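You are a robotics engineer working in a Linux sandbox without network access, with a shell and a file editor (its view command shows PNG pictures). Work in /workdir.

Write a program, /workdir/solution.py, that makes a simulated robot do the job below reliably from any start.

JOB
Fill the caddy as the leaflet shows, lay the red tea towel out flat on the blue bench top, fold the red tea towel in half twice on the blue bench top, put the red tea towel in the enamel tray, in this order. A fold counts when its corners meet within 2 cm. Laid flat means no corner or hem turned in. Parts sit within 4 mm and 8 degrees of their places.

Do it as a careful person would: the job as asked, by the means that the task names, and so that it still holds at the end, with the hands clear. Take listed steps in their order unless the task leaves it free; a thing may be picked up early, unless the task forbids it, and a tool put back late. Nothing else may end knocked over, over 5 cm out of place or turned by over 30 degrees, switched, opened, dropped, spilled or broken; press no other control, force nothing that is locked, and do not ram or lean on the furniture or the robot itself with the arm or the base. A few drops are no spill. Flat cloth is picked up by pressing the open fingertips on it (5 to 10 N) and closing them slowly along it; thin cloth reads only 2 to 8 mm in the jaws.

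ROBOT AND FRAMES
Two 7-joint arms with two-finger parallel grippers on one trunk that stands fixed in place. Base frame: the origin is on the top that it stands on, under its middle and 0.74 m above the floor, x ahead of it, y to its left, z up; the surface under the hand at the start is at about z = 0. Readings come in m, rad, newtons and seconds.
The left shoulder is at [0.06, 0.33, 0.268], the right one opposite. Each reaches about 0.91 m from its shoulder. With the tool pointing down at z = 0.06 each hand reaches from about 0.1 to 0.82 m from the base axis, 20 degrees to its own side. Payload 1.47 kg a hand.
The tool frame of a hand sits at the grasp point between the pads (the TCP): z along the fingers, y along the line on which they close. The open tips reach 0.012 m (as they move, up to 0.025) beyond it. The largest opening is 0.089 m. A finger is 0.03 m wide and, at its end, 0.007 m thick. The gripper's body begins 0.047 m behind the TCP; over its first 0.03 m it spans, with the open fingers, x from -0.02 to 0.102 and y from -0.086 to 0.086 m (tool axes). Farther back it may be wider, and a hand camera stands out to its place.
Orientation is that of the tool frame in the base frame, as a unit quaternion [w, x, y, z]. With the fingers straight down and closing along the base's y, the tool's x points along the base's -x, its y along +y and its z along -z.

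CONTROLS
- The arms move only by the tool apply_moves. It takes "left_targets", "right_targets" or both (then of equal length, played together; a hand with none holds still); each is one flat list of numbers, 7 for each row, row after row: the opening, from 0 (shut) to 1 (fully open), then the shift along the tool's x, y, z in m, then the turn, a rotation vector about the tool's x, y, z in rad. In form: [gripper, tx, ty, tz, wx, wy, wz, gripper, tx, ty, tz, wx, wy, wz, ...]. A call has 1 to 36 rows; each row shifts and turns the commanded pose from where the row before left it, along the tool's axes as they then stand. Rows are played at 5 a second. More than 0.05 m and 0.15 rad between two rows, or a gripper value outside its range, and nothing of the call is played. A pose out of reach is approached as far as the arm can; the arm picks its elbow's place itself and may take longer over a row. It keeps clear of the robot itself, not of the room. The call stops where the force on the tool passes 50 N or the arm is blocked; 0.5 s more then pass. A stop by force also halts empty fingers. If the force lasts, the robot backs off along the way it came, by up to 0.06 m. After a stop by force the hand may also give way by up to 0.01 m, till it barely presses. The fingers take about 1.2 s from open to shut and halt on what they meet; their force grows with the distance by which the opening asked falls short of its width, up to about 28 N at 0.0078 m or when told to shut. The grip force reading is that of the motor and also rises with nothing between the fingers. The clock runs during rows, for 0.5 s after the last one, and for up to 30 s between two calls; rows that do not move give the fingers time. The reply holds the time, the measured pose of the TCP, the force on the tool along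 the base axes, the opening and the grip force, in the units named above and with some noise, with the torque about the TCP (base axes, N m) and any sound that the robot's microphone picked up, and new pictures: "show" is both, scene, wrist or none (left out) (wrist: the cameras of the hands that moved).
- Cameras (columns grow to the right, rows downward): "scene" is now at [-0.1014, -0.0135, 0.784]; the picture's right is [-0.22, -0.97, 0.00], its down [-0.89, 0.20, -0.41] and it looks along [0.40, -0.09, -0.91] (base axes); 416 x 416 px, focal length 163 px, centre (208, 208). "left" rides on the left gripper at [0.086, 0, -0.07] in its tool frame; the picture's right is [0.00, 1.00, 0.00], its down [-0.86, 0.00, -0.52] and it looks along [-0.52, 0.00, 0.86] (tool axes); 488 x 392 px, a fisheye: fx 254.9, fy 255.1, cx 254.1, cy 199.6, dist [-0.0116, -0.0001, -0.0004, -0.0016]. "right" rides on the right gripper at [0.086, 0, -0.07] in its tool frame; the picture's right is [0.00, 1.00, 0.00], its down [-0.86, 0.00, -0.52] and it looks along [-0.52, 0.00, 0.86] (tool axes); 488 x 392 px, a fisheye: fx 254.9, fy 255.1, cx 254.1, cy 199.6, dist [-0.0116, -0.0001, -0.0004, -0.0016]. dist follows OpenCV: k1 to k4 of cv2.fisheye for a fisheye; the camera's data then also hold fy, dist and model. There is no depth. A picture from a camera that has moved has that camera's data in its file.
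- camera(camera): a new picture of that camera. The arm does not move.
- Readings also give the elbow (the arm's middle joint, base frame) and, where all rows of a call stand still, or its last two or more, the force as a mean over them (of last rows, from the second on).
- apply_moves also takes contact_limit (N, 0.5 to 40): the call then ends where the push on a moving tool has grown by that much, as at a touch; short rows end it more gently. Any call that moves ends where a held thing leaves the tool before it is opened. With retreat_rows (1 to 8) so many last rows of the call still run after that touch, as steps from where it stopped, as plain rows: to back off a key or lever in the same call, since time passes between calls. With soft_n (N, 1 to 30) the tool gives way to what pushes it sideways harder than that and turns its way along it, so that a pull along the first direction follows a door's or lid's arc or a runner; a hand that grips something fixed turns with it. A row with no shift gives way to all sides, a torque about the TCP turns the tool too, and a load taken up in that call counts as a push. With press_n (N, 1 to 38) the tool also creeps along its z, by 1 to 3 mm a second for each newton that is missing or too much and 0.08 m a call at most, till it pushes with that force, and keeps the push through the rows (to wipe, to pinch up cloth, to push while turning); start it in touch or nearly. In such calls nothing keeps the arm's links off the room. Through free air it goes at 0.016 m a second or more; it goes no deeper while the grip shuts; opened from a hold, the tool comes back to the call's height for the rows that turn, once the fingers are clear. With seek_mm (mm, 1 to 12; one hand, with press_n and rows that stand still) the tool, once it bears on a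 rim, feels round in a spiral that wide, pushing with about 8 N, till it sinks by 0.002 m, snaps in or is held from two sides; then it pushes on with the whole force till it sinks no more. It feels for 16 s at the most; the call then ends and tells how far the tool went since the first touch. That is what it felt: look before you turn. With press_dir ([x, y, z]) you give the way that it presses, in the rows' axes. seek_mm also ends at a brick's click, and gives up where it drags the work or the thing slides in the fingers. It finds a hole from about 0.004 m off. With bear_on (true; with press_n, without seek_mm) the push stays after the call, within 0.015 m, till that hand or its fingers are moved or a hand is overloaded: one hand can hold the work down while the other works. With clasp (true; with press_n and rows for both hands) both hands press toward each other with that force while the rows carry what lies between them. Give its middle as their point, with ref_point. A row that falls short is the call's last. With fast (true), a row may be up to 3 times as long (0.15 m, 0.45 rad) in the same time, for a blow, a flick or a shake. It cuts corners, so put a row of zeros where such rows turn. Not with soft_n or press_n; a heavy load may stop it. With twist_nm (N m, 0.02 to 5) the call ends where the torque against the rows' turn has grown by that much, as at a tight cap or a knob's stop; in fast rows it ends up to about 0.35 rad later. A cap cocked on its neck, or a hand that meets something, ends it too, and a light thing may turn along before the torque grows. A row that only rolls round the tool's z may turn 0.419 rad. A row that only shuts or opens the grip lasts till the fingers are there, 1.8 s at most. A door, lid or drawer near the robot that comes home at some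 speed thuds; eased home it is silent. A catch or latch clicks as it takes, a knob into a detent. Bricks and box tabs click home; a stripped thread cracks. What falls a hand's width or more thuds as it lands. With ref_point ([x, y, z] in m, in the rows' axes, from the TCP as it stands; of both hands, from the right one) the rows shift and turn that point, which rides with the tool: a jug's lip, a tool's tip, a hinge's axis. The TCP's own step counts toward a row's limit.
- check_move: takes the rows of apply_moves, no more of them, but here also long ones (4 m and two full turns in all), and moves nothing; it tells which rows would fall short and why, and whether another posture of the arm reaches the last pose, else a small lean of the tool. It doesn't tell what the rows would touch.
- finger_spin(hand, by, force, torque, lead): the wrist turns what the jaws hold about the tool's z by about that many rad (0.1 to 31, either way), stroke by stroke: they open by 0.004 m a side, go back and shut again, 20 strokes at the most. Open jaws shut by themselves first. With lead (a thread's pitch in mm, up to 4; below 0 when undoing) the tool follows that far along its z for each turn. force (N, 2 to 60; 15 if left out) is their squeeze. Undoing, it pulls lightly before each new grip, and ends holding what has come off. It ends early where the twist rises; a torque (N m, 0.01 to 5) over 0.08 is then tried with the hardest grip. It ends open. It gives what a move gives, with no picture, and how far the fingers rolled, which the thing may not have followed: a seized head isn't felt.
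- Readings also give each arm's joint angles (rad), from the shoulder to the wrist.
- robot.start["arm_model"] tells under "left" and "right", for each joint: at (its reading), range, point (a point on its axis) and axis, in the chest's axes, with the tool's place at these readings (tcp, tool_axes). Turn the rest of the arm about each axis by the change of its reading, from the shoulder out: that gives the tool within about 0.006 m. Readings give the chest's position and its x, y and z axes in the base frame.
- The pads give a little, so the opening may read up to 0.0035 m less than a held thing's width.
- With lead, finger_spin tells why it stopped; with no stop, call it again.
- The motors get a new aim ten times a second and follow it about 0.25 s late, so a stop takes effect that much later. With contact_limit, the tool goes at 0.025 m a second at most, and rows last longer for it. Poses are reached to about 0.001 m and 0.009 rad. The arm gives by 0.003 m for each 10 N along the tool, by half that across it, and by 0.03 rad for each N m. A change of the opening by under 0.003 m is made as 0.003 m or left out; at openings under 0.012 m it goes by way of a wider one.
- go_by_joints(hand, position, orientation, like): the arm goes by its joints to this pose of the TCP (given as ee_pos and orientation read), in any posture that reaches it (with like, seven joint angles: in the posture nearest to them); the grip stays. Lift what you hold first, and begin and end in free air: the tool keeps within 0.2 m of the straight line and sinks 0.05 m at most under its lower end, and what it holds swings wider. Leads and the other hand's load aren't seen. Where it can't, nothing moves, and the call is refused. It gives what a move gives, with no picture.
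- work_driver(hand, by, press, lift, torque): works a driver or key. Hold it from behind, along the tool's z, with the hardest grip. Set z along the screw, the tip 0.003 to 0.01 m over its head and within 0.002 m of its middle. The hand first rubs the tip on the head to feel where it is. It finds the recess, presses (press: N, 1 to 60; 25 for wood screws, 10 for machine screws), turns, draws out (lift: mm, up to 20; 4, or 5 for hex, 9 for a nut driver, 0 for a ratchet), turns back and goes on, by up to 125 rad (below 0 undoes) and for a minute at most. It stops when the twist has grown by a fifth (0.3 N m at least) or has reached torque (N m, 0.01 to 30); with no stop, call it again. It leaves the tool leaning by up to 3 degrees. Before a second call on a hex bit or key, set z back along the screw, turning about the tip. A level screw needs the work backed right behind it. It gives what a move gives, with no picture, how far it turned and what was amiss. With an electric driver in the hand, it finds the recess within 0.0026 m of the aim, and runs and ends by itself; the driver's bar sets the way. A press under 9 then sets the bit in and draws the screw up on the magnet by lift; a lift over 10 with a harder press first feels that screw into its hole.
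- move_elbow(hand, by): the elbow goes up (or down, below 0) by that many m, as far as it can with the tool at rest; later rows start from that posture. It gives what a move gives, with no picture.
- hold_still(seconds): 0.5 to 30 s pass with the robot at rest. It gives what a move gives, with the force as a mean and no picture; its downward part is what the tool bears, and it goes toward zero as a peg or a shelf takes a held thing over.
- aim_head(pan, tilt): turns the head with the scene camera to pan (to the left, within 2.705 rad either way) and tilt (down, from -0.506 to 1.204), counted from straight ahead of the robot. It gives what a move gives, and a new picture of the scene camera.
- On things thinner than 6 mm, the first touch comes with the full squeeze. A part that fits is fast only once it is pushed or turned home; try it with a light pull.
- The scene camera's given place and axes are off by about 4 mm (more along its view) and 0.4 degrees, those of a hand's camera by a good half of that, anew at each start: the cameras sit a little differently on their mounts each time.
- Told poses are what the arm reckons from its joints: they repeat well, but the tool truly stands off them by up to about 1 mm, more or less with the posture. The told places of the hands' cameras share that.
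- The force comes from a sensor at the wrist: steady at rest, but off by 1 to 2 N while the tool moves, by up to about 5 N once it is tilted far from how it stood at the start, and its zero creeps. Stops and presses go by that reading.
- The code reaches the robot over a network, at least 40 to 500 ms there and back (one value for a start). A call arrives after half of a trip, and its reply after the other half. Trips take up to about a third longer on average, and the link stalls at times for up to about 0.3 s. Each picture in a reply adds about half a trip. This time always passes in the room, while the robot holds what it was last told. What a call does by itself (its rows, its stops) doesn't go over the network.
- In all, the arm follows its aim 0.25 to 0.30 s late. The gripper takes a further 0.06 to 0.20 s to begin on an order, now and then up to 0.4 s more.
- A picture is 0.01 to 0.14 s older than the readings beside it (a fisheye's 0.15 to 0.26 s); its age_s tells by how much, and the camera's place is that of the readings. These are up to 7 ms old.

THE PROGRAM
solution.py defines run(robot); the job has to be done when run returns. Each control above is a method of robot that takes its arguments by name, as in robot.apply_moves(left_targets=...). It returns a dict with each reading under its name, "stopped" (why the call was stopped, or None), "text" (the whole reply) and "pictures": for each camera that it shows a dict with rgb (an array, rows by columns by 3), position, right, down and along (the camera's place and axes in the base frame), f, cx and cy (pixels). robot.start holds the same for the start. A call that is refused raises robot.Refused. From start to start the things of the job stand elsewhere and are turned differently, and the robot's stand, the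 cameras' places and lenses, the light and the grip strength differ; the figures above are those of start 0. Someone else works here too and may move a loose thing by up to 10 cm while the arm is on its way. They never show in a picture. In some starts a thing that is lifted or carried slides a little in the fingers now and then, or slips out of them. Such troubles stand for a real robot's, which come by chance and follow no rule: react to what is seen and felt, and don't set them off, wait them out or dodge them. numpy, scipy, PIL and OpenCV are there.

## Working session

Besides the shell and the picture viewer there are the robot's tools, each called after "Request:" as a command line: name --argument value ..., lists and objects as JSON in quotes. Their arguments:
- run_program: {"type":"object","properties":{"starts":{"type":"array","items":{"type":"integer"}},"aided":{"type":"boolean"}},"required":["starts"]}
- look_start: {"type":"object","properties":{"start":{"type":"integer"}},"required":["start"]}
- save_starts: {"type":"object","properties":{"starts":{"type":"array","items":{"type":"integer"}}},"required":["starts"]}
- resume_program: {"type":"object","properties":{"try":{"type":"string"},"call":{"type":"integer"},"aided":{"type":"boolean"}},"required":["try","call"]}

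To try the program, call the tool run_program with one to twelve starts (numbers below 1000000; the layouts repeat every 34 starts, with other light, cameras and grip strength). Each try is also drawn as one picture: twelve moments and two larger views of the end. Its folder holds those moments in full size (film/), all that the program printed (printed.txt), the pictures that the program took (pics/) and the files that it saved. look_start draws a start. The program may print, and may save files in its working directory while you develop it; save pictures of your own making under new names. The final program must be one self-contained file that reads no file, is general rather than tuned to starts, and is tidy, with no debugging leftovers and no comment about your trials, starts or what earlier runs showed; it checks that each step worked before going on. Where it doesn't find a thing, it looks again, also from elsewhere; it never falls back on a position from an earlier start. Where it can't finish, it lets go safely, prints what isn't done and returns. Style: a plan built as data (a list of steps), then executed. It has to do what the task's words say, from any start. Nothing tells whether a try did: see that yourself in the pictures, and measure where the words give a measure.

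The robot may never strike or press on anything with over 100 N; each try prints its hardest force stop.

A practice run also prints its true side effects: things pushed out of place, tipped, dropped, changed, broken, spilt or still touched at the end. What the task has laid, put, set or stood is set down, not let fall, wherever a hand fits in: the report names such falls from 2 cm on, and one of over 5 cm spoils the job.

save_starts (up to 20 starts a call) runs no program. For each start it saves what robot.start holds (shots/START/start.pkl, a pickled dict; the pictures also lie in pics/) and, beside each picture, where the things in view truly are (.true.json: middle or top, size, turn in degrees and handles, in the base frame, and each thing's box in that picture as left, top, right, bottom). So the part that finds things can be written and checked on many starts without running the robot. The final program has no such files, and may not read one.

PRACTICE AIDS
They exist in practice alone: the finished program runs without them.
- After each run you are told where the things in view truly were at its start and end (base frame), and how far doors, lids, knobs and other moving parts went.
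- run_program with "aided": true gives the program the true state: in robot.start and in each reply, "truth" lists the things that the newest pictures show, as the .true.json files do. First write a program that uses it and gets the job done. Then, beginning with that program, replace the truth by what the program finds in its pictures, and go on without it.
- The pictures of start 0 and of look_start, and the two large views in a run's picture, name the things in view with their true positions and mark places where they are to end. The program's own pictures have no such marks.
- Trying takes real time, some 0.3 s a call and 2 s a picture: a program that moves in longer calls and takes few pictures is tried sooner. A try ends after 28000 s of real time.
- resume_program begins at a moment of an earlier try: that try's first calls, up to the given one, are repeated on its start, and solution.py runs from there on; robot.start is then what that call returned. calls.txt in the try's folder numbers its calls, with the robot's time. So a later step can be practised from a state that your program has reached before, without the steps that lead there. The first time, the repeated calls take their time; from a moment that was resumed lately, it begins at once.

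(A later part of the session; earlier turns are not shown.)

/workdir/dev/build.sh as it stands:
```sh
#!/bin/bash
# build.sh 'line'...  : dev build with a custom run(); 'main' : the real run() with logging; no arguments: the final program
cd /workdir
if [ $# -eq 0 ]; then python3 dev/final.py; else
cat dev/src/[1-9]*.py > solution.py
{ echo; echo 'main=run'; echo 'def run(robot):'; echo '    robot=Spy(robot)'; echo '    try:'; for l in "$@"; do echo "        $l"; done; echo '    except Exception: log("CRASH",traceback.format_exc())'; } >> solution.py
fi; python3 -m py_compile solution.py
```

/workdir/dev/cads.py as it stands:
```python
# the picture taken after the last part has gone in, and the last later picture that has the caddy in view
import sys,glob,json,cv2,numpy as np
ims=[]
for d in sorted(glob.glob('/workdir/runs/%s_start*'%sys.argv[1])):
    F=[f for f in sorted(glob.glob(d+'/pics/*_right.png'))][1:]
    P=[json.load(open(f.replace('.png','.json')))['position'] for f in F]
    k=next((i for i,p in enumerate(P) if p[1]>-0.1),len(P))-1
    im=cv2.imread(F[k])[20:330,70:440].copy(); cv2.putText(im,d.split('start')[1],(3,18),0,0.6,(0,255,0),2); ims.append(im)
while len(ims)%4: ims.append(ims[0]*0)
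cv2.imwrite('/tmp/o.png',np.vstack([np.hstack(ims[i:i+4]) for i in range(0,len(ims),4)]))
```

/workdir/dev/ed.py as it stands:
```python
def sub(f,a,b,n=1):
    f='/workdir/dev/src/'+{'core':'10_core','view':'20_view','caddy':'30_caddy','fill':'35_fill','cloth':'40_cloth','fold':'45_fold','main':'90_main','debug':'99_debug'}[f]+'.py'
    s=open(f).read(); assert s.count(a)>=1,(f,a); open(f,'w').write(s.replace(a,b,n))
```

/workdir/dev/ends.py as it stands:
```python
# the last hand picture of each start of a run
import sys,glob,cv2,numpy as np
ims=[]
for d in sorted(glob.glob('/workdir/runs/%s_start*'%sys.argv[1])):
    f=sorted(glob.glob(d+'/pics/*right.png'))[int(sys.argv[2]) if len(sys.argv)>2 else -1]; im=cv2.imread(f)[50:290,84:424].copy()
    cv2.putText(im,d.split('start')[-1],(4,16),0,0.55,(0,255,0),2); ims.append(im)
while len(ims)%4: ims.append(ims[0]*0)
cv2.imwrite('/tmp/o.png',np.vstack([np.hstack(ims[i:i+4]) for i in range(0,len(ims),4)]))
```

```bash
cd /workdir/dev; python3 - <<'E'
from ed import sub
sub('fold', """(0.075, 0.03, 0.052, -25), (0.04, 0.007, 0.025, -20),
            (0.027, -0.007, 0.016, -20), (0.022, -0.007, 0.016, -20))""", """(0.073, 0.033, 0.052, -25), (0.038, 0.01, 0.025, -20),
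            (0.025, -0.004, 0.016, -20), (0.02, -0.004, 0.016, -20))""")
E
cd ..; dev/build.sh; diff solution.py dev/solution_126.py; wc solution.py; sed -n 1,420p solution.py
```

```text
unused run
1629 lines; longest 120 ; over 120: 0
1544,1545c1544,1545
<         arc(near, (0.073, 0.033, 0.052, -25), (0.038, 0.01, 0.025, -20),
<             (0.025, -0.004, 0.016, -20), (0.02, -0.004, 0.016, -20))
---
>         arc(near, (0.075, 0.03, 0.052, -25), (0.04, 0.007, 0.025, -20),
>             (0.027, -0.007, 0.016, -20), (0.022, -0.007, 0.016, -20))
 1628 10071 84259 solution.py
"""Fill the sauce caddy, lay the tea towel flat, fold it twice and put it in the enamel tray.

Lengths are in metres and angles in radians, in the robot's base frame.
"""
import re
from collections import namedtuple
from contextlib import suppress
from functools import partial
from itertools import cycle, islice, product

import cv2
import numpy as np
from scipy.ndimage import binary_fill_holes
from scipy.optimize import least_squares
from scipy.spatial.distance import cdist
from scipy.spatial.transform import Rotation

rad = np.radians
LEFT, RIGHT = HANDS = ("left", "right")
OPEN = 0.089            # widest opening of the jaws
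ELBOW_BACK = -0.075     # the elbows stay ahead of this x, clear of what stands behind the robot


class Failed(Exception):
    """A step cannot go on as planned."""


class Awkward(Failed):
    """A pose is out of an arm's reach, or its elbow would go too far back."""


# ---------------------------------------------------------------- geometry

def vec(*values):
    return np.hstack(values).astype(float)


def length(v):
    return float(np.linalg.norm(v))


def unit(v):
    return np.asarray(v, float) / length(v)


def heading(v):
    return float(np.arctan2(v[1], v[0]))


def ray(angle):
    return vec(np.cos(angle), np.sin(angle))


def turned(points, angle):
    c, s = np.cos(angle), np.sin(angle)
    return np.asarray(points, float) @ np.array([[c, s], [-s, c]])


def across(v):
    """The direction a quarter turn to the left of v."""
    return vec(-v[1], v[0])


def wrap(angle):
    return (angle + np.pi) % (2 * np.pi) - np.pi


def spin(rotvec):
    return Rotation.from_rotvec(rotvec).as_matrix()


def rotvec_of(matrix):
    return Rotation.from_matrix(matrix).as_rotvec()


def at_height(points, z):
    points = np.asarray(points, float)
    return np.concatenate([points, np.broadcast_to(z, points.shape[:-1])[..., None]], -1)


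def leaning(angle, toward):
    """The turn that leans the top of a thing toward a level direction."""
    return spin(angle * vec(across(toward), 0))


def down(yaw, lean=0.0, toward=None):
    """Tool axes with the fingers down and the camera toward yaw; the hand's top leans toward a direction."""
    c, s = np.cos(yaw), np.sin(yaw)
    return leaning(lean, ray(yaw) if toward is None else toward) @ np.array([[c, s, 0], [s, -c, 0], [0, 0, -1.0]])


def yaw_of(axes):
    return heading(axes[:2, 0] + across(axes[:2, 1]))


def lean_of(axes):
    """How far the hand's top leans toward its camera."""
    return -np.arcsin(axes[2, 0])


def tip_reach(width):
    """How far the fingertips stand beyond the TCP at this opening."""
    return 0.026 - 0.013 * (width / OPEN) ** 2.5


Pose = namedtuple("Pose", "point axes width", defaults=[None])


def raised(pose, by):
    return pose._replace(point=pose.point + (0, 0, by))


def at_level(pose, z):
    return raised(pose, z - pose.point[2])


def by_tip(tip, axes, width=None):
    """The pose that puts the middle between the fingertips at a point."""
    return Pose(tip - tip_reach(width or 0) * axes[:, 2], axes, width)


def steps_needed(a, b, step, turn):
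    return int(np.ceil(max(length(b.point - a.point) / step, length(rotvec_of(b.axes @ a.axes.T)) / turn, 1)))


def between(a, b, count):
    """Poses at even steps in a straight line, from after one pose up to another."""
    turn, width = rotvec_of(b.axes @ a.axes.T), a.width if b.width is None else b.width
    return [Pose(a.point + (b.point - a.point) * t, spin(turn * t) @ a.axes, width)
            for t in np.arange(1, count + 1) / count]


# ---------------------------------------------------------------- the robot

class Arm:
    """Kinematic model of one arm, to choose postures and to foresee where the links will go."""

    def __init__(self, start, hand):
        model, chest = start["arm_model"][hand], np.array(start["chest position"])
        self.zero, self.limits = np.array(model["at"]), np.array(model["range"])
        self.axes = np.array([unit(axis) for axis in model["axis"]])
        self.points = np.array(model["point"]) + chest
        self.tool = Pose(np.array(model["tcp"]) + chest, np.array(model["tool_axes"]).T)
        self.base = self.points[0, :2]
        self.sign = 1 if hand == RIGHT else -1

    def links(self, joints):
        """The tool's pose, and a point and the axis of each joint."""
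        turns = spin(self.axes * (joints - self.zero)[:, None])
        frame, shift, points, axes = np.eye(3), np.zeros(3), [], []
        for point, axis, turn in zip(self.points, self.axes, turns):
            points.append(frame @ point + shift)
            axes.append(frame @ axis)
            shift, frame = shift + frame @ (point - turn @ point), frame @ turn
        return Pose(frame @ self.tool.point + shift, frame @ self.tool.axes), np.array(points), np.array(axes)

    def solve(self, joints, pose, swing=None):
        """Joints for a pose, by least motion from the given ones; swing puts the elbow that far to the left."""
        side = vec(across(unit(pose.point[:2] - self.base)), 0)
        for _ in range(60):
            tool, points, axes = self.links(joints)
            error = vec(pose.point - tool.point, rotvec_of(pose.axes @ tool.axes.T))
            jacobian = np.vstack([np.cross(axes, tool.point - points).T, axes.T])
            if swing is not None:
                error = vec(error, np.clip(swing - (points[3] - points[1]) @ side, -0.02, 0.02))
                jacobian = np.vstack([jacobian, vec(np.cross(axes[:3], points[3] - points[:3]) @ side, 0, 0, 0, 0)])
            if np.abs(error).max() < 5e-4:
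                return joints
            step = jacobian.T @ np.linalg.solve(jacobian @ jacobian.T + 1e-4 * np.eye(len(error)), error)
            joints = joints + step * min(1, 0.25 / np.abs(step).max())
        return None

    def posture(self, pose, swing=0.0):
        """Joints for a pose with the elbow up, swung outward where it would stand too far back."""
        bearing = heading(pose.point[:2] - self.base)
        joints = vec(self.sign * bearing, 0.1, 0, 2.0, 0, 1.1, -self.sign * wrap(yaw_of(pose.axes) - bearing))
        for extra in np.arange(0, 0.13, 0.04):
            joints = self.solve(joints, pose, swing - np.sign(bearing) * extra)
            if not self.allows(joints, 0.05):
                return None
            if self.elbow_room(joints) > 0.02:
                return joints
        return None

    def allows(self, joints, margin):
        return joints is not None and min(*(joints - self.limits[:, 0]), *(self.limits[:, 1] - joints)) > margin

    def elbow_room(self, joints):
        return self.links(joints)[1][3, 0] - ELBOW_BACK

    def room_along(self, poses, swing=0.0, margin=0.0):
        """The elbow's least room on a way through poses, from the posture at the first; -1 if the arm cannot go it."""
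        joints, least = self.posture(poses[0], swing), 0.03
        for a, b in zip(poses, poses[1:]):
            for pose in between(a, b, steps_needed(a, b, 0.08, 0.4)):
                joints = None if joints is None else self.solve(joints, pose)
                if not self.allows(joints, margin):
                    return -1
                least = min(least, self.elbow_room(joints))
        return least

    def best_swing(self, poses):
        """The elbow's swing at a way's start that leaves it the most room on that way."""
        return max((0.0, 0.04, -0.04, 0.08, -0.08), key=partial(self.room_along, poses))

    def way_round(self, start, goal):
        """The poses by which to go straight to a goal, with the hand turning the way round that its wrist allows."""
        bearings = [heading(pose.point[:2] - self.base) for pose in (start, goal)]
        yaws = [yaw_of(pose.axes) for pose in (start, goal)]
        turn = wrap(yaws[1] - bearings[1]) - wrap(yaws[0] - bearings[0]) + wrap(bearings[1] - bearings[0])
        half = Pose((start.point + goal.point) / 2, spin([0, 0, turn / 2]) @ start.axes, goal.width)
        return [half, goal] if abs(turn) > 2 else [goal]

    def way_up(self, pose):
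        """The poses by which an empty hand rises clear and upright; near its base it stays low, for its elbow."""
        (x, y, z), axes, _ = pose
        top = max(z, 0.2 if length((x, y) - self.base) > 0.3 or y < -0.5 else 0.09)
        upright = down(yaw_of(axes), max(lean_of(axes), 0))
        return [Pose(vec(x, y, min(z + 0.06, top)), axes), Pose(vec(x, y, top), upright)]

    def balls(self, joints):
        """Centres and radii of balls that fill the arm and its hand."""
        tool, points, _ = self.links(joints)
        hand = tool.point + np.array([[0, 0, -0.27], [0, 0, -0.12], [0, -0.04, -0.07], [0, 0.04, -0.07],
                                      [0.03, 0, -0.12], [0.082, 0, -0.08]]) @ tool.axes.T
        rods = [(points[1], points[3], 0.055), (points[3], points[5], 0.05), (points[5], points[6], 0.05),
                (*hand[0:2], 0.05), (*hand[2:4], 0.035), (*hand[4:6], 0.028)]
        return (np.vstack([np.linspace(a, b, 9) for a, b, _ in rods]), np.repeat([r for _, _, r in rods], 9))


class Rig:
    """The robot's controls, in terms of poses in the base frame."""

    def __init__(self, robot):
        self.robot, self.reply = robot, robot.start
        self.arms = {hand: Arm(robot.start, hand) for hand in HANDS}
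        self.width = {hand: 0.0 if self.read(hand, "finger_force") > 5 else min(OPEN, self.read(hand, "gripper_width"))
                      for hand in HANDS}
        self.mount = {hand: np.zeros(6) for hand in HANDS}

    def read(self, hand, what):
        return self.reply[f"{hand}_{what}"]

    def pose(self, hand):
        w, x, y, z = self.read(hand, "orientation")
        return Pose(np.array(self.read(hand, "ee_pos")), Rotation.from_quat([x, y, z, w]).as_matrix(), self.width[hand])

    def look(self, hand):
        tool = self.pose(hand)._replace(width=self.read(hand, "gripper_width"))
        return View(self.robot.camera(camera=hand)["pictures"][hand], self.mount[hand], tool)

    def foresee(self, paths):
        """Refuse paths that are out of reach, or on which the arms would meet or an elbow would go too far back."""
        joints = {hand: np.array(self.read(hand, "joint angles")) for hand in HANDS}
        count, rooms = len(next(iter(paths.values()))), []
        for index in [*range(0, count - 1, 2), count - 1]:
            for hand in paths:
                joints[hand] = self.arms[hand].solve(joints[hand], paths[hand][index])
                if joints[hand] is None:
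                    raise Awkward(f"a pose is out of the {hand} arm's reach")
            (a, ra), (b, rb) = (self.arms[hand].balls(joints[hand]) for hand in HANDS)
            rooms.append([(cdist(a, b) - ra[:, None] - rb).min(),
                          *(self.arms[hand].elbow_room(joints[hand]) for hand in paths)])
        meeting, *cramped = np.min(rooms, 0) < np.minimum(0, vec(rooms[0]) - 0.003)
        if meeting:
            raise Failed("the arms would meet")
        if any(cramped):
            raise Awkward("an elbow has no room for a move")

    def play(self, paths, **options):
        """Play one row between each two poses of each hand's path. With contact_limit, tells if it touched."""
        self.foresee(paths)
        rows = {hand: [vec(b.width / OPEN, a.axes.T @ (b.point - a.point), rotvec_of(a.axes.T @ b.axes))
                       for a, b in zip(path, path[1:])] for hand, path in paths.items()}
        laden = any(map(self.holds, paths))
        for first in range(0, len(next(iter(rows.values()))), 36):
            targets = {f"{hand}_targets": vec(*rows[hand][first:first + 36]).tolist() for hand in rows}
            self.reply = self.robot.apply_moves(**targets, **options)
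            self.width.update({hand: paths[hand][:first + 37][-1].width for hand in paths})
            stop = self.reply["stopped"]
            if stop and "left the tool" in stop and not laden:      # cloth that only clung to the fingers
                row = first + int(re.search(r"row (\d+)|$", stop)[1] or 1)
                return self.move({hand: path[row:] for hand, path in paths.items()}, **options)
            if stop and ("left the tool" in stop or not {"contact_limit", "seek_mm"} & set(options)):
                raise Failed(stop)
            if stop:
                return True
            if "out of reach" in self.reply["text"] or "meet the other arm" in self.reply["text"]:
                raise Failed("a pose is out of reach")
        return False

    def move(self, goals, step=0.04, turn=0.14, rest=0, **options):
        """Take each hand through its poses in straight lines, after resting for some rows."""
        paths = {hand: [self.pose(hand)] * (1 + rest) for hand in goals}
        for poses in zip(*goals.values()):
            count = max(steps_needed(path[-1], pose, step, turn) for path, pose in zip(paths.values(), poses))
            for path, pose in zip(paths.values(), poses):
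                path += between(path[-1], pose, count)
        return self.play(paths, **options)

    def shift(self, hands, offset, width=None, **options):
        poses = {hand: self.pose(hand) for hand in hands}
        return self.move({hand: [Pose(p.point + offset, p.axes, width)] for hand, p in poses.items()}, **options)

    def rise(self, hands, z, **options):
        """Move hands straight up or down to a height; they lean as they go, out for an elbow or in for the reach."""
        def goal(hand, lean):
            point, axes, _ = self.pose(hand)
            return Pose(vec(point[:2], z), leaning(lean, unit(point[:2] - self.arms[hand].base)) @ axes)

        for lean in (0, 0.2, -0.2, 0.4, -0.4, 0.6, -0.6):
            with suppress(Awkward):
                return self.move({hand: [goal(hand, lean)] for hand in hands}, **options)
        raise Failed("a hand cannot go straight up or down from where it is")

    def swing(self, hand, goal, **options):
        return self.move({hand: self.arms[hand].way_round(self.pose(hand), goal)}, **options)

    def travel(self, hand, goal, swing=0.0):
        """Take an empty hand through free air to a pose, with the arm in a known posture."""
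        floor = max(0.12, min(goal.point[2], 0.2))
        if self.pose(hand).point[2] < floor - 0.01:
            self.rise([hand], floor)
        joints = self.arms[hand].posture(goal, swing)
        if joints is None:
            raise Failed(f"a pose is out of the {hand} arm's reach")
        x, y, z, w = Rotation.from_matrix(goal.axes).as_quat()
        try:
            self.reply = self.robot.go_by_joints(hand=hand, position=goal.point.tolist(),
                                                 orientation=[w, x, y, z], like=joints.tolist())
        except self.robot.Refused:
            self.swing(hand, Pose(goal.point, goal.axes))
        if self.reply["stopped"]:
            raise Failed(self.reply["stopped"])

    def holds(self, hand):
        """Whether shut jaws have something between them; on thin cloth their force reads low."""
        width = self.read(hand, "gripper_width")
        return self.width[hand] == 0 and width > 0.001 and (width < 0.015 or self.read(hand, "finger_force") > 5)

    def withdraw(self, hand):
        self.move({hand: self.arms[hand].way_up(self.pose(hand))})

    def let_go(self, hands):
        """Lower whatever the hands hold till it rests, open them and lift them clear."""
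        holding = [hand for hand in hands if self.holds(hand)]
        if holding:
            self.rise(holding, 0.028, step=0.01, contact_limit=3)
        for hand in hands:
            self.shift([hand], 0, width=min(self.read(hand, "gripper_width") + 0.02, OPEN))
            self.withdraw(hand)


# ---------------------------------------------------------------- pictures

BENCH_COLOUR = vec(95, 135, 170)
Colour = namedtuple("Colour", "middle spread")      # as tones: log red/green, log blue/green, log brightness
BENCH = Colour((-0.31, 0.2, -0.05), (0.06, 0.06, 0.35))


def grid(xs, ys):
    return np.stack(np.meshgrid(xs, ys, indexing="ij"), -1)


def circle(centre, radius, count=24):
    angles = np.arange(count) * 2 * np.pi / count
    return np.asarray(centre) + radius * np.stack([np.cos(angles), np.sin(angles)], -1)


def pick(image, pixels):
    """The values of an image at any array of places."""
    flat = pixels.reshape(-1, 2).astype(np.float32)
    rows = np.resize(flat, (-(-len(flat) // 1024), 1024, 2))
    values = cv2.remap(image, rows, None, cv2.INTER_LINEAR, borderMode=cv2.BORDER_CONSTANT)
    return values.reshape(-1, *image.shape[2:])[:len(flat)].reshape(*pixels.shape[:-1], *image.shape[2:])


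class View:
    """One picture of a hand's camera, with its colours balanced on the bench top.

    mount corrects the camera's told place: a shift and a turn in the camera's own axes.
    """

    def __init__(self, picture, mount, tool):
        self.picture, self.layers = picture, {}
        self.remount(mount)
        rgb = picture["rgb"].astype(np.float32)
        self.free = self._free_pixels(rgb, tool)
        pixels = self.project(at_height(grid(np.arange(0.1, 0.55, 0.01), np.arange(-0.9, 0.3, 0.01)), 0))
        colours = pick(rgb, pixels)[pick(self.free, pixels) > 0.5]
        bench = colours[(colours[:, 2] > 1.15 * colours[:, 0]) & (colours.max(1) < 250)]
        self.rgb = rgb * np.float32(BENCH_COLOUR / np.median(bench, 0) if len(bench) > 20 else 1)
        red, green, blue = np.log(cv2.GaussianBlur(self.rgb, (0, 0), 0.7) + 12).transpose(2, 0, 1)
        self.tone = np.dstack([red - green, blue - green, (red + green + blue) / 3 - np.log(BENCH_COLOUR + 12).mean()])

    def _free_pixels(self, rgb, tool):
        """1 where the picture shows the room, 0 on the hand and outside the lens's circle."""
        free = (cv2.erode(cv2.dilate(rgb.max(2), np.ones((5, 5))), np.ones((13, 13))) > 6).astype(np.float32)
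        half, tip = tool.width / 2, tip_reach(tool.width)
        for side in (-1, 1):
            finger = [(x, side * (half + y), z) for x in (-0.018, 0.018)
                      for y, z in ((-0.002, tip + 0.002), (0.01, tip + 0.002), (-0.002, -0.045), (0.05, -0.04))]
            pixels = self.project(tool.point + np.array(finger) @ tool.axes.T)
            cv2.fillConvexPoly(free, cv2.convexHull(pixels.astype(np.int32)), 0)
        free[int(self.project(tool.point - 0.038 * tool.axes[:, 2])[1]):] = 0
        return free

    def remount(self, mount):
        told = np.array([self.picture[key] for key in ("right", "down", "along")]).T
        self.eye, self.axes = np.array(self.picture["position"]) + told @ mount[:3], told @ spin(mount[3:])

    def project(self, points):
        x, y, z = np.moveaxis((points - self.eye) @ self.axes, -1, 0)
        radius = np.hypot(x, y) + 1e-9
        angle = np.arctan2(radius, z)
        scale = angle * np.polyval([*self.picture["dist"][::-1], 1], np.minimum(angle, 1.6) ** 2) / radius
        return np.stack([self.picture["cx"] + self.picture["f"] * x * scale,
                         self.picture["cy"] + self.picture["fy"] * y * scale], -1)

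    def like(self, colour):
```

Request:
run_program --starts '[1078,1079,1080,1081,1082,1083,1084,1085,1086,1087,1088,1089]'

```text
start 1078: the program ran to its end; ended at 537 s after 274 calls; force stops 0; side effects: none; picture: runs/129_start1078/film.png
truly, at the start (base frame, m): sauce caddy middle [0.506, -0.698, 0.017], turned 100.0 degrees; tomato sauce bottle middle [0.302, -0.566, 0.065], turned 69.0 degrees; mustard bottle middle [0.324, -0.673, 0.065], turned -17.0 degrees; relish bottle middle [0.23, -0.699, 0.065], turned -88.0 degrees; salt pot middle [0.336, -0.824, 0.035], turned 26.0 degrees; pepper pot middle [0.38, -0.532, 0.035], turned 92.0 degrees; herb pot middle [0.385, -0.7, 0.035], turned 99.0 degrees; red tea towel middle [0.417, -0.307, 0.003], its own corners [[0.49, -0.268, 0.002], [0.238, -0.099, 0.004], [0.405, -0.332, 0.002], [0.591, -0.515, 0.004]], 72% lying open; blue bench top top [0.24, -0.3, 0.0], turned 90.0 degrees; towel tray top [0.395, 0.045, 0.004], turned 90.0 degrees; leaflet middle [0.077, -0.672, 0.133], turned 93.0 degrees; enamel tray middle [0.395, 0.045, 0.015], turned 90.0 degrees
truly, at the end (base frame, m): sauce caddy middle [0.506, -0.698, 0.017], turned 100.0 degrees; red tea towel middle [0.406, 0.048, 0.008], its own corners [[0.521, 0.119, 0.006], [0.519, 0.124, 0.005], [0.514, 0.112, 0.01], [0.519, 0.11, 0.008]], 26% lying open; blue bench top top [0.24, -0.3, 0.0], turned 90.0 degrees; towel tray top [0.395, 0.045, 0.004], turned 90.0 degrees; enamel tray middle [0.395, 0.045, 0.015], turned 90.0 degrees
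The caddy is filled, and the towel lies folded in the tray.

start 1079: the program ran to its end; ended at 619 s after 269 calls; force stops 0; side effects: none; picture: runs/129_start1079/film.png
truly, at the start (base frame, m): sauce caddy middle [0.474, -0.631, 0.017], turned 93.0 degrees; tomato sauce bottle middle [0.3, -0.563, 0.065], turned -99.0 degrees; mustard bottle middle [0.231, -0.774, 0.065], turned 67.0 degrees; relish bottle middle [0.239, -0.671, 0.065], turned -179.0 degrees; salt pot middle [0.46, -0.838, 0.035], turned -87.0 degrees; pepper pot middle [0.319, -0.66, 0.035], turned -77.0 degrees; herb pot middle [0.202, -0.607, 0.035], turned -31.0 degrees; red tea towel middle [0.378, -0.324, 0.004], its own corners [[0.453, -0.278, 0.002], [0.191, -0.125, 0.004], [0.364, -0.351, 0.002], [0.559, -0.526, 0.003]], 73% lying open; blue bench top top [0.24, -0.3, 0.0], turned 90.0 degrees; towel tray top [0.395, 0.045, 0.004], turned 90.0 degrees; leaflet middle [0.037, -0.758, 0.133], turned 82.0 degrees; enamel tray middle [0.395, 0.045, 0.015], turned 90.0 degrees
truly, at the end (base frame, m): sauce caddy middle [0.476, -0.631, 0.017], turned 92.0 degrees; mustard bottle middle [0.446, -0.634, 0.073], turned 69.0 degrees; relish bottle middle [0.443, -0.57, 0.073], turned 152.0 degrees; herb pot middle [0.506, -0.569, 0.043], turned -26.0 degrees; red tea towel middle [0.413, 0.049, 0.009], its own corners [[0.53, 0.121, 0.006], [0.527, 0.126, 0.005], [0.525, 0.111, 0.01], [0.525, 0.111, 0.008]], 26% lying open; blue bench top top [0.24, -0.3, 0.0], turned 90.0 degrees; towel tray top [0.395, 0.045, 0.004], turned 90.0 degrees; enamel tray middle [0.395, 0.045, 0.015], turned 90.0 degrees
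The caddy is filled, and the towel lies folded in the tray.

start 1080: the program ran to its end; ended at 533 s after 273 calls; force stops 0; side effects: none; picture: runs/129_start1080/film.png
truly, at the start (base frame, m): sauce caddy middle [0.511, -0.732, 0.017], turned 105.0 degrees; tomato sauce bottle middle [0.26, -0.848, 0.065], turned 163.0 degrees; mustard bottle middle [0.287, -0.609, 0.065], turned -92.0 degrees; relish bottle middle [0.287, -0.698, 0.065], turned -125.0 degrees; salt pot middle [0.285, -0.788, 0.035], turned -90.0 degrees; pepper pot middle [0.359, -0.525, 0.035], turned -151.0 degrees; herb pot middle [0.218, -0.783, 0.035], turned 45.0 degrees; red tea towel middle [0.389, -0.293, 0.003], its own corners [[0.459, -0.25, 0.002], [0.196, -0.099, 0.004], [0.379, -0.319, 0.002], [0.577, -0.49, 0.003]], 72% lying open; blue bench top top [0.24, -0.3, 0.0], turned 90.0 degrees; towel tray top [0.395, 0.045, 0.004], turned 90.0 degrees; leaflet middle [0.039, -0.713, 0.133], turned 80.0 degrees; enamel tray middle [0.395, 0.045, 0.015], turned 90.0 degrees
truly, at the end (base frame, m): sauce caddy middle [0.512, -0.732, 0.017], turned 105.0 degrees; red tea towel middle [0.403, 0.046, 0.008], its own corners [[0.515, 0.123, 0.007], [0.511, 0.122, 0.005], [0.508, 0.122, 0.01], [0.513, 0.12, 0.008]], 27% lying open; blue bench top top [0.24, -0.3, 0.0], turned 90.0 degrees; towel tray top [0.395, 0.045, 0.004], turned 90.0 degrees; enamel tray middle [0.395, 0.045, 0.015], turned 90.0 degrees
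The caddy is filled, and the towel lies folded in the tray.

start 1081: the program ran to its end; ended at 554 s after 266 calls; force stops 0; side effects: none; picture: runs/129_start1081/film.png
truly, at the start (base frame, m): sauce caddy middle [0.499, -0.637, 0.017], turned 89.0 degrees; tomato sauce bottle middle [0.315, -0.773, 0.065], turned -156.0 degrees; mustard bottle middle [0.371, -0.523, 0.065], turned -89.0 degrees; relish bottle middle [0.264, -0.573, 0.065], turned 73.0 degrees; salt pot middle [0.392, -0.683, 0.035], turned -166.0 degrees; pepper pot middle [0.356, -0.585, 0.035], turned 9.0 degrees; herb pot middle [0.247, -0.7, 0.035], turned 15.0 degrees; red tea towel middle [0.315, -0.288, 0.003], its own corners [[0.385, -0.246, 0.002], [0.124, -0.091, 0.004], [0.304, -0.314, 0.002], [0.5, -0.487, 0.004]], 72% lying open; blue bench top top [0.24, -0.3, 0.0], turned 90.0 degrees; towel tray top [0.395, 0.045, 0.004], turned 90.0 degrees; leaflet middle [0.07, -0.643, 0.133], turned 102.0 degrees; enamel tray middle [0.395, 0.045, 0.015], turned 90.0 degrees
truly, at the end (base frame, m): sauce caddy middle [0.498, -0.637, 0.017], turned 90.0 degrees; mustard bottle middle [0.468, -0.636, 0.073], turned -89.0 degrees; relish bottle middle [0.468, -0.575, 0.073], turned 73.0 degrees; herb pot middle [0.53, -0.574, 0.043], turned 15.0 degrees; red tea towel middle [0.409, 0.049, 0.009], its own corners [[0.524, 0.116, 0.006], [0.521, 0.12, 0.005], [0.52, 0.119, 0.009], [0.522, 0.114, 0.008]], 27% lying open; blue bench top top [0.24, -0.3, 0.0], turned 90.0 degrees; towel tray top [0.395, 0.045, 0.004], turned 90.0 degrees; enamel tray middle [0.395, 0.045, 0.015], turned 90.0 degrees
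The caddy is filled, and the towel lies folded in the tray.

start 1082: the program ran to its end; ended at 576 s after 260 calls; force stops 0; side effects: none; picture: runs/129_start1082/film.png
truly, at the start (base frame, m): sauce caddy middle [0.49, -0.638, 0.017], turned 95.0 degrees; tomato sauce bottle middle [0.285, -0.61, 0.065], turned -142.0 degrees; mustard bottle middle [0.362, -0.716, 0.065], turned -14.0 degrees; relish bottle middle [0.286, -0.695, 0.065], turned -72.0 degrees; salt pot middle [0.402, -0.806, 0.035], turned 136.0 degrees; pepper pot middle [0.305, -0.512, 0.035], turned -87.0 degrees; herb pot middle [0.373, -0.585, 0.035], turned -122.0 degrees; red tea towel middle [0.373, -0.308, 0.003], its own corners [[0.445, -0.269, 0.002], [0.19, -0.105, 0.004], [0.361, -0.333, 0.002], [0.551, -0.513, 0.004]], 72% lying open; blue bench top top [0.24, -0.3, 0.0], turned 90.0 degrees; towel tray top [0.395, 0.045, 0.004], turned 90.0 degrees; leaflet middle [0.072, -0.689, 0.133], turned 81.0 degrees; enamel tray middle [0.395, 0.045, 0.015], turned 90.0 degrees
truly, at the end (base frame, m): sauce caddy middle [0.49, -0.638, 0.017], turned 95.0 degrees; relish bottle middle [0.456, -0.577, 0.073], turned -96.0 degrees; herb pot middle [0.518, -0.572, 0.043], turned 33.0 degrees; red tea towel middle [0.406, 0.047, 0.009], its own corners [[0.519, 0.112, 0.007], [0.518, 0.117, 0.005], [0.52, 0.112, 0.009], [0.521, 0.109, 0.008]], 26% lying open; blue bench top top [0.24, -0.3, 0.0], turned 90.0 degrees; towel tray top [0.395, 0.045, 0.004], turned 90.0 degrees; enamel tray middle [0.395, 0.045, 0.015], turned 90.0 degrees
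The caddy is filled, and the towel lies folded in the tray.

start 1083: the program ran to its end; ended at 473 s after 251 calls; force stops 0; side effects: none; picture: runs/129_start1083/film.png
truly, at the start (base frame, m): sauce caddy middle [0.47, -0.767, 0.017], turned 97.0 degrees; tomato sauce bottle middle [0.312, -0.599, 0.065], turned 175.0 degrees; mustard bottle middle [0.34, -0.731, 0.065], turned 67.0 degrees; relish bottle middle [0.268, -0.766, 0.065], turned -162.0 degrees; salt pot middle [0.19, -0.567, 0.035], turned 131.0 degrees; pepper pot middle [0.412, -0.597, 0.035], turned -53.0 degrees; herb pot middle [0.237, -0.688, 0.035], turned -180.0 degrees; red tea towel middle [0.381, -0.293, 0.003], its own corners [[0.452, -0.25, 0.002], [0.188, -0.098, 0.004], [0.37, -0.319, 0.002], [0.569, -0.489, 0.004]], 72% lying open; blue bench top top [0.24, -0.3, 0.0], turned 90.0 degrees; towel tray top [0.395, 0.045, 0.004], turned 90.0 degrees; leaflet middle [0.049, -0.667, 0.133], turned 92.0 degrees; enamel tray middle [0.395, 0.045, 0.015], turned 90.0 degrees
truly, at the end (base frame, m): sauce caddy middle [0.472, -0.768, 0.017], turned 97.0 degrees; red tea towel middle [0.408, 0.048, 0.008], its own corners [[0.521, 0.12, 0.007], [0.52, 0.124, 0.005], [0.522, 0.11, 0.01], [0.523, 0.108, 0.008]], 27% lying open; blue bench top top [0.24, -0.3, 0.0], turned 90.0 degrees; towel tray top [0.395, 0.045, 0.004], turned 90.0 degrees; enamel tray middle [0.395, 0.045, 0.015], turned 90.0 degrees
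The caddy is filled, and the towel lies folded in the tray.

start 1084: the program ran to its end; ended at 466 s after 252 calls; force stops 0; side effects: none; picture: runs/129_start1084/film.png
truly, at the start (base frame, m): sauce caddy middle [0.513, -0.635, 0.017], turned 94.0 degrees; tomato sauce bottle middle [0.349, -0.544, 0.065], turned -131.0 degrees; mustard bottle middle [0.248, -0.613, 0.065], turned 166.0 degrees; relish bottle middle [0.283, -0.691, 0.065], turned -81.0 degrees; salt pot middle [0.432, -0.825, 0.035], turned 125.0 degrees; pepper pot middle [0.366, -0.624, 0.035], turned -82.0 degrees; herb pot middle [0.382, -0.702, 0.035], turned 155.0 degrees; red tea towel middle [0.377, -0.287, 0.003], its own corners [[0.45, -0.245, 0.002], [0.192, -0.085, 0.004], [0.365, -0.313, 0.002], [0.557, -0.491, 0.004]], 72% lying open; blue bench top top [0.24, -0.3, 0.0], turned 90.0 degrees; towel tray top [0.395, 0.045, 0.004], turned 90.0 degrees; leaflet middle [0.087, -0.652, 0.133], turned 91.0 degrees; enamel tray middle [0.395, 0.045, 0.015], turned 90.0 degrees
truly, at the end (base frame, m): sauce caddy middle [0.513, -0.635, 0.017], turned 94.0 degrees; mustard bottle middle [0.484, -0.639, 0.073], turned 169.0 degrees; relish bottle middle [0.479, -0.576, 0.073], turned -78.0 degrees; herb pot middle [0.542, -0.569, 0.043], turned -155.0 degrees; red tea towel middle [0.41, 0.048, 0.008], its own corners [[0.522, 0.121, 0.006], [0.521, 0.124, 0.005], [0.518, 0.117, 0.01], [0.52, 0.116, 0.008]], 26% lying open; blue bench top top [0.24, -0.3, 0.0], turned 90.0 degrees; towel tray top [0.395, 0.045, 0.004], turned 90.0 degrees; enamel tray middle [0.395, 0.045, 0.015], turned 90.0 degrees
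The caddy is filled, and the towel lies folded in the tray.

start 1085: the program ran to its end; ended at 576 s after 258 calls; force stops 0; side effects: none; picture: runs/129_start1085/film.png
truly, at the start (base frame, m): sauce caddy middle [0.505, -0.561, 0.017], turned -89.0 degrees; tomato sauce bottle middle [0.211, -0.416, 0.065], turned 37.0 degrees; mustard bottle middle [0.316, -0.62, 0.065], turned 16.0 degrees; relish bottle middle [0.288, -0.76, 0.065], turned -115.0 degrees; salt pot middle [0.207, -0.592, 0.035], turned -42.0 degrees; pepper pot middle [0.348, -0.471, 0.035], turned -27.0 degrees; herb pot middle [0.432, -0.73, 0.035], turned 42.0 degrees; red tea towel middle [0.393, -0.234, 0.003], its own corners [[0.461, -0.189, 0.002], [0.194, -0.046, 0.004], [0.382, -0.26, 0.002], [0.587, -0.424, 0.004]], 72% lying open; blue bench top top [0.24, -0.2, 0.0], turned 90.0 degrees; towel tray top [0.395, 0.145, 0.004], turned 90.0 degrees; leaflet middle [0.04, -0.653, 0.133], turned 99.0 degrees; enamel tray middle [0.395, 0.145, 0.015], turned 90.0 degrees
truly, at the end (base frame, m): sauce caddy middle [0.505, -0.561, 0.017], turned -89.0 degrees; red tea towel middle [0.407, 0.147, 0.008], its own corners [[0.52, 0.216, 0.007], [0.519, 0.22, 0.005], [0.518, 0.218, 0.009], [0.52, 0.214, 0.008]], 26% lying open; blue bench top top [0.24, -0.2, 0.0], turned 90.0 degrees; towel tray top [0.395, 0.145, 0.004], turned 90.0 degrees; enamel tray middle [0.395, 0.145, 0.015], turned 90.0 degrees
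The caddy is filled, and the towel lies folded in the tray.

start 1086: the program ran to its end; ended at 523 s after 257 calls; force stops 0; side effects: none; picture: runs/129_start1086/film.png
truly, at the start (base frame, m): sauce caddy middle [0.501, -0.638, 0.017], turned 90.0 degrees; tomato sauce bottle middle [0.247, -0.515, 0.065], turned 20.0 degrees; mustard bottle middle [0.402, -0.686, 0.065], turned -178.0 degrees; relish bottle middle [0.34, -0.618, 0.065], turned -113.0 degrees; salt pot middle [0.278, -0.8, 0.035], turned -22.0 degrees; pepper pot middle [0.201, -0.439, 0.035], turned -4.0 degrees; herb pot middle [0.207, -0.751, 0.035], turned 31.0 degrees; red tea towel middle [0.4, -0.298, 0.003], its own corners [[0.471, -0.256, 0.002], [0.21, -0.101, 0.004], [0.388, -0.324, 0.002], [0.584, -0.497, 0.004]], 72% lying open; blue bench top top [0.24, -0.3, 0.0], turned 90.0 degrees; towel tray top [0.395, 0.045, 0.004], turned 90.0 degrees; enamel tray middle [0.395, 0.045, 0.015], turned 90.0 degrees; leaflet middle [0.036, -0.633, 0.133], turned 98.0 degrees
truly, at the end (base frame, m): sauce caddy middle [0.501, -0.638, 0.017], turned 90.0 degrees; mustard bottle middle [0.47, -0.637, 0.073], turned -179.0 degrees; relish bottle middle [0.47, -0.574, 0.073], turned -115.0 degrees; herb pot middle [0.535, -0.573, 0.043], turned 30.0 degrees; red tea towel middle [0.399, 0.047, 0.008], its own corners [[0.51, 0.124, 0.007], [0.505, 0.125, 0.005], [0.511, 0.108, 0.01], [0.517, 0.111, 0.008]], 28% lying open; blue bench top top [0.24, -0.3, 0.0], turned 90.0 degrees; towel tray top [0.395, 0.045, 0.004], turned 90.0 degrees; enamel tray middle [0.395, 0.045, 0.015], turned 90.0 degrees
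The caddy is filled, and the towel lies folded in the tray.

start 1087: the program ran to its end; ended at 524 s after 267 calls; force stops 0; side effects: none; picture: runs/129_start1087/film.png
truly, at the start (base frame, m): sauce caddy middle [0.447, -0.584, 0.017], turned -82.0 degrees; tomato sauce bottle middle [0.321, -0.472, 0.065], turned 178.0 degrees; mustard bottle middle [0.151, -0.745, 0.065], turned 73.0 degrees; relish bottle middle [0.19, -0.51, 0.065], turned 12.0 degrees; salt pot middle [0.336, -0.675, 0.035], turned -154.0 degrees; pepper pot middle [0.329, -0.77, 0.035], turned 120.0 degrees; herb pot middle [0.304, -0.558, 0.035], turned -167.0 degrees; red tea towel middle [0.334, -0.239, 0.003], its own corners [[0.406, -0.197, 0.002], [0.146, -0.04, 0.005], [0.322, -0.265, 0.002], [0.517, -0.44, 0.004]], 72% lying open; blue bench top top [0.19, -0.25, 0.0], turned 90.0 degrees; towel tray top [0.345, 0.095, 0.004], turned 90.0 degrees; leaflet middle [-0.012, -0.648, 0.133], turned 96.0 degrees; enamel tray middle [0.345, 0.095, 0.015], turned 90.0 degrees
truly, at the end (base frame, m): sauce caddy middle [0.447, -0.584, 0.017], turned -82.0 degrees; tomato sauce bottle middle [0.47, -0.517, 0.073], turned 171.0 degrees; mustard bottle middle [0.477, -0.579, 0.073], turned 80.0 degrees; salt pot middle [0.406, -0.526, 0.043], turned -176.0 degrees; pepper pot middle [0.416, -0.588, 0.043], turned 98.0 degrees; red tea towel middle [0.353, 0.099, 0.009], its own corners [[0.464, 0.162, 0.007], [0.464, 0.167, 0.005], [0.47, 0.161, 0.009], [0.47, 0.158, 0.008]], 27% lying open; blue bench top top [0.19, -0.25, 0.0], turned 90.0 degrees; towel tray top [0.345, 0.095, 0.004], turned 90.0 degrees; enamel tray middle [0.345, 0.095,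 0.015], turned 90.0 degrees
The caddy is filled, and the towel lies folded in the tray.

start 1088: the program ran to its end; ended at 583 s after 267 calls; force stops 0; side effects: none; picture: runs/129_start1088/film.png
truly, at the start (base frame, m): sauce caddy middle [0.497, -0.673, 0.017], turned 100.0 degrees; tomato sauce bottle middle [0.262, -0.492, 0.065], turned 70.0 degrees; mustard bottle middle [0.37, -0.643, 0.065], turned 105.0 degrees; relish bottle middle [0.398, -0.833, 0.065], turned -137.0 degrees; salt pot middle [0.256, -0.585, 0.035], turned 15.0 degrees; pepper pot middle [0.349, -0.561, 0.035], turned -8.0 degrees; herb pot middle [0.273, -0.718, 0.035], turned 79.0 degrees; red tea towel middle [0.312, -0.293, 0.003], its own corners [[0.386, -0.255, 0.002], [0.136, -0.082, 0.004], [0.299, -0.318, 0.002], [0.483, -0.503, 0.004]], 72% lying open; blue bench top top [0.24, -0.3, 0.0], turned 90.0 degrees; towel tray top [0.395, 0.045, 0.004], turned 90.0 degrees; leaflet middle [0.045, -0.658, 0.133], turned 81.0 degrees; enamel tray middle [0.395, 0.045, 0.015], turned 90.0 degrees
truly, at the end (base frame, m): sauce caddy middle [0.497, -0.673, 0.017], turned 100.0 degrees; relish bottle middle [0.458, -0.618, 0.073], turned -141.0 degrees; herb pot middle [0.518, -0.605, 0.043], turned 74.0 degrees; red tea towel middle [0.403, 0.047, 0.008], its own corners [[0.515, 0.11, 0.006], [0.513, 0.114, 0.005], [0.516, 0.12, 0.008], [0.518, 0.118, 0.007]], 27% lying open; blue bench top top [0.24, -0.3, 0.0], turned 90.0 degrees; towel tray top [0.395, 0.045, 0.004], turned 90.0 degrees; enamel tray middle [0.395, 0.045, 0.015], turned 90.0 degrees
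The caddy is filled, and the towel lies folded in the tray.

start 1089: the program ran to its end; ended at 472 s after 241 calls; force stops 0; side effects: none; picture: runs/129_start1089/film.png
truly, at the start (base frame, m): sauce caddy middle [0.516, -0.576, 0.017], turned 94.0 degrees; tomato sauce bottle middle [0.208, -0.483, 0.065], turned 100.0 degrees; mustard bottle middle [0.343, -0.675, 0.065], turned 5.0 degrees; relish bottle middle [0.303, -0.774, 0.065], turned 31.0 degrees; salt pot middle [0.482, -0.785, 0.035], turned 90.0 degrees; pepper pot middle [0.314, -0.477, 0.035], turned -26.0 degrees; herb pot middle [0.198, -0.575, 0.035], turned -124.0 degrees; red tea towel middle [0.416, -0.248, 0.003], its own corners [[0.489, -0.208, 0.002], [0.234, -0.043, 0.004], [0.405, -0.273, 0.002], [0.593, -0.454, 0.004]], 72% lying open; blue bench top top [0.24, -0.25, 0.0], turned 90.0 degrees; towel tray top [0.395, 0.095, 0.004], turned 90.0 degrees; leaflet middle [0.038, -0.64, 0.133], turned 94.0 degrees; enamel tray middle [0.395, 0.095, 0.015], turned 90.0 degrees
truly, at the end (base frame, m): sauce caddy middle [0.515, -0.574, 0.017], turned 92.0 degrees; relish bottle middle [0.485, -0.511, 0.073], turned 32.0 degrees; herb pot middle [0.545, -0.511, 0.043], turned -119.0 degrees; red tea towel middle [0.403, 0.096, 0.008], its own corners [[0.515, 0.161, 0.006], [0.511, 0.164, 0.005], [0.517, 0.167, 0.009], [0.519, 0.167, 0.007]], 27% lying open; blue bench top top [0.24, -0.25, 0.0], turned 90.0 degrees; towel tray top [0.395, 0.095, 0.004], turned 90.0 degrees; enamel tray middle [0.395, 0.095, 0.015], turned 90.0 degrees
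The caddy is filled, and the towel lies folded in the tray.
```

```bash
cd /workdir; cp solution.py dev/solution_129.py; rm -rf dev/src_129; cp -r dev/src dev/src_129; ls runs/129_start1078; python3 - <<'E'
import numpy as np
from scipy.spatial.distance import pdist
C={1078:[[0.521,0.119,0.006],[0.519,0.124,0.005],[0.514,0.112,0.01],[0.519,0.11,0.008]],
1079:[[0.53,0.121,0.006],[0.527,0.126,0.005],[0.525,0.111,0.01],[0.525,0.111,0.008]],
1080:[[0.515,0.123,0.007],[0.511,0.122,0.005],[0.508,0.122,0.01],[0.513,0.12,0.008]],
1081:[[0.524,0.116,0.006],[0.521,0.12,0.005],[0.52,0.119,0.009],[0.522,0.114,0.008]],
1082:[[0.519,0.112,0.007],[0.518,0.117,0.005],[0.52,0.112,0.009],[0.521,0.109,0.008]],
1083:[[0.521,0.12,0.007],[0.52,0.124,0.005],[0.522,0.11,0.01],[0.523,0.108,0.008]],
1084:[[0.522,0.121,0.006],[0.521,0.124,0.005],[0.518,0.117,0.01],[0.52,0.116,0.008]],
1085:[[0.52,0.216,0.007],[0.519,0.22,0.005],[0.518,0.218,0.009],[0.52,0.214,0.008]],
1086:[[0.51,0.124,0.007],[0.505,0.125,0.005],[0.511,0.108,0.01],[0.517,0.111,0.008]],
1087:[[0.464,0.162,0.007],[0.464,0.167,0.005],[0.47,0.161,0.009],[0.47,0.158,0.008]],
1088:[[0.515,0.11,0.006],[0.513,0.114,0.005],[0.516,0.12,0.008],[0.518,0.118,0.007]],
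1089:[[0.515,0.161,0.006],[0.511,0.164,0.005],[0.517,0.167,0.009],[0.519,0.167,0.007]]}
for k,v in C.items(): print(k, round(1000*pdist(np.array(v)).max(),1))
E
tail -n 5 runs/129_*/printed.txt | head -60; python3 dev/cads.py 129; cp /tmp/o.png /tmp/cads.png; python3 dev/ends.py 129; cp /tmp/o.png /tmp/ends.png
```

```text
calls.txt
film
film.png
pics
printed.txt
solution.py
1078 14.3
1079 15.9
1080 7.7
1081 6.8
1082 9.1
1083 16.6
1084 9.1
1085 6.8
1086 18.7
1087 11.2
1088 10.2
1089 8.8
==> runs/129_start1078/printed.txt <==
The caddy is filled, and the towel lies folded in the tray.

==> runs/129_start1079/printed.txt <==
The caddy is filled, and the towel lies folded in the tray.

==> runs/129_start1080/printed.txt <==
The caddy is filled, and the towel lies folded in the tray.

==> runs/129_start1081/printed.txt <==
The caddy is filled, and the towel lies folded in the tray.

==> runs/129_start1082/printed.txt <==
The caddy is filled, and the towel lies folded in the tray.

==> runs/129_start1083/printed.txt <==
The caddy is filled, and the towel lies folded in the tray.

==> runs/129_start1084/printed.txt <==
The caddy is filled, and the towel lies folded in the tray.

==> runs/129_start1085/printed.txt <==
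The caddy is filled, and the towel lies folded in the tray.

==> runs/129_start1086/printed.txt <==
The caddy is filled, and the towel lies folded in the tray.

==> runs/129_start1087/printed.txt <==
The caddy is filled, and the towel lies folded in the tray.

==> runs/129_start1088/printed.txt <==
The caddy is filled, and the towel lies folded in the tray.

==> runs/129_start1089/printed.txt <==
The caddy is filled, and the towel lies folded in the tray.
```

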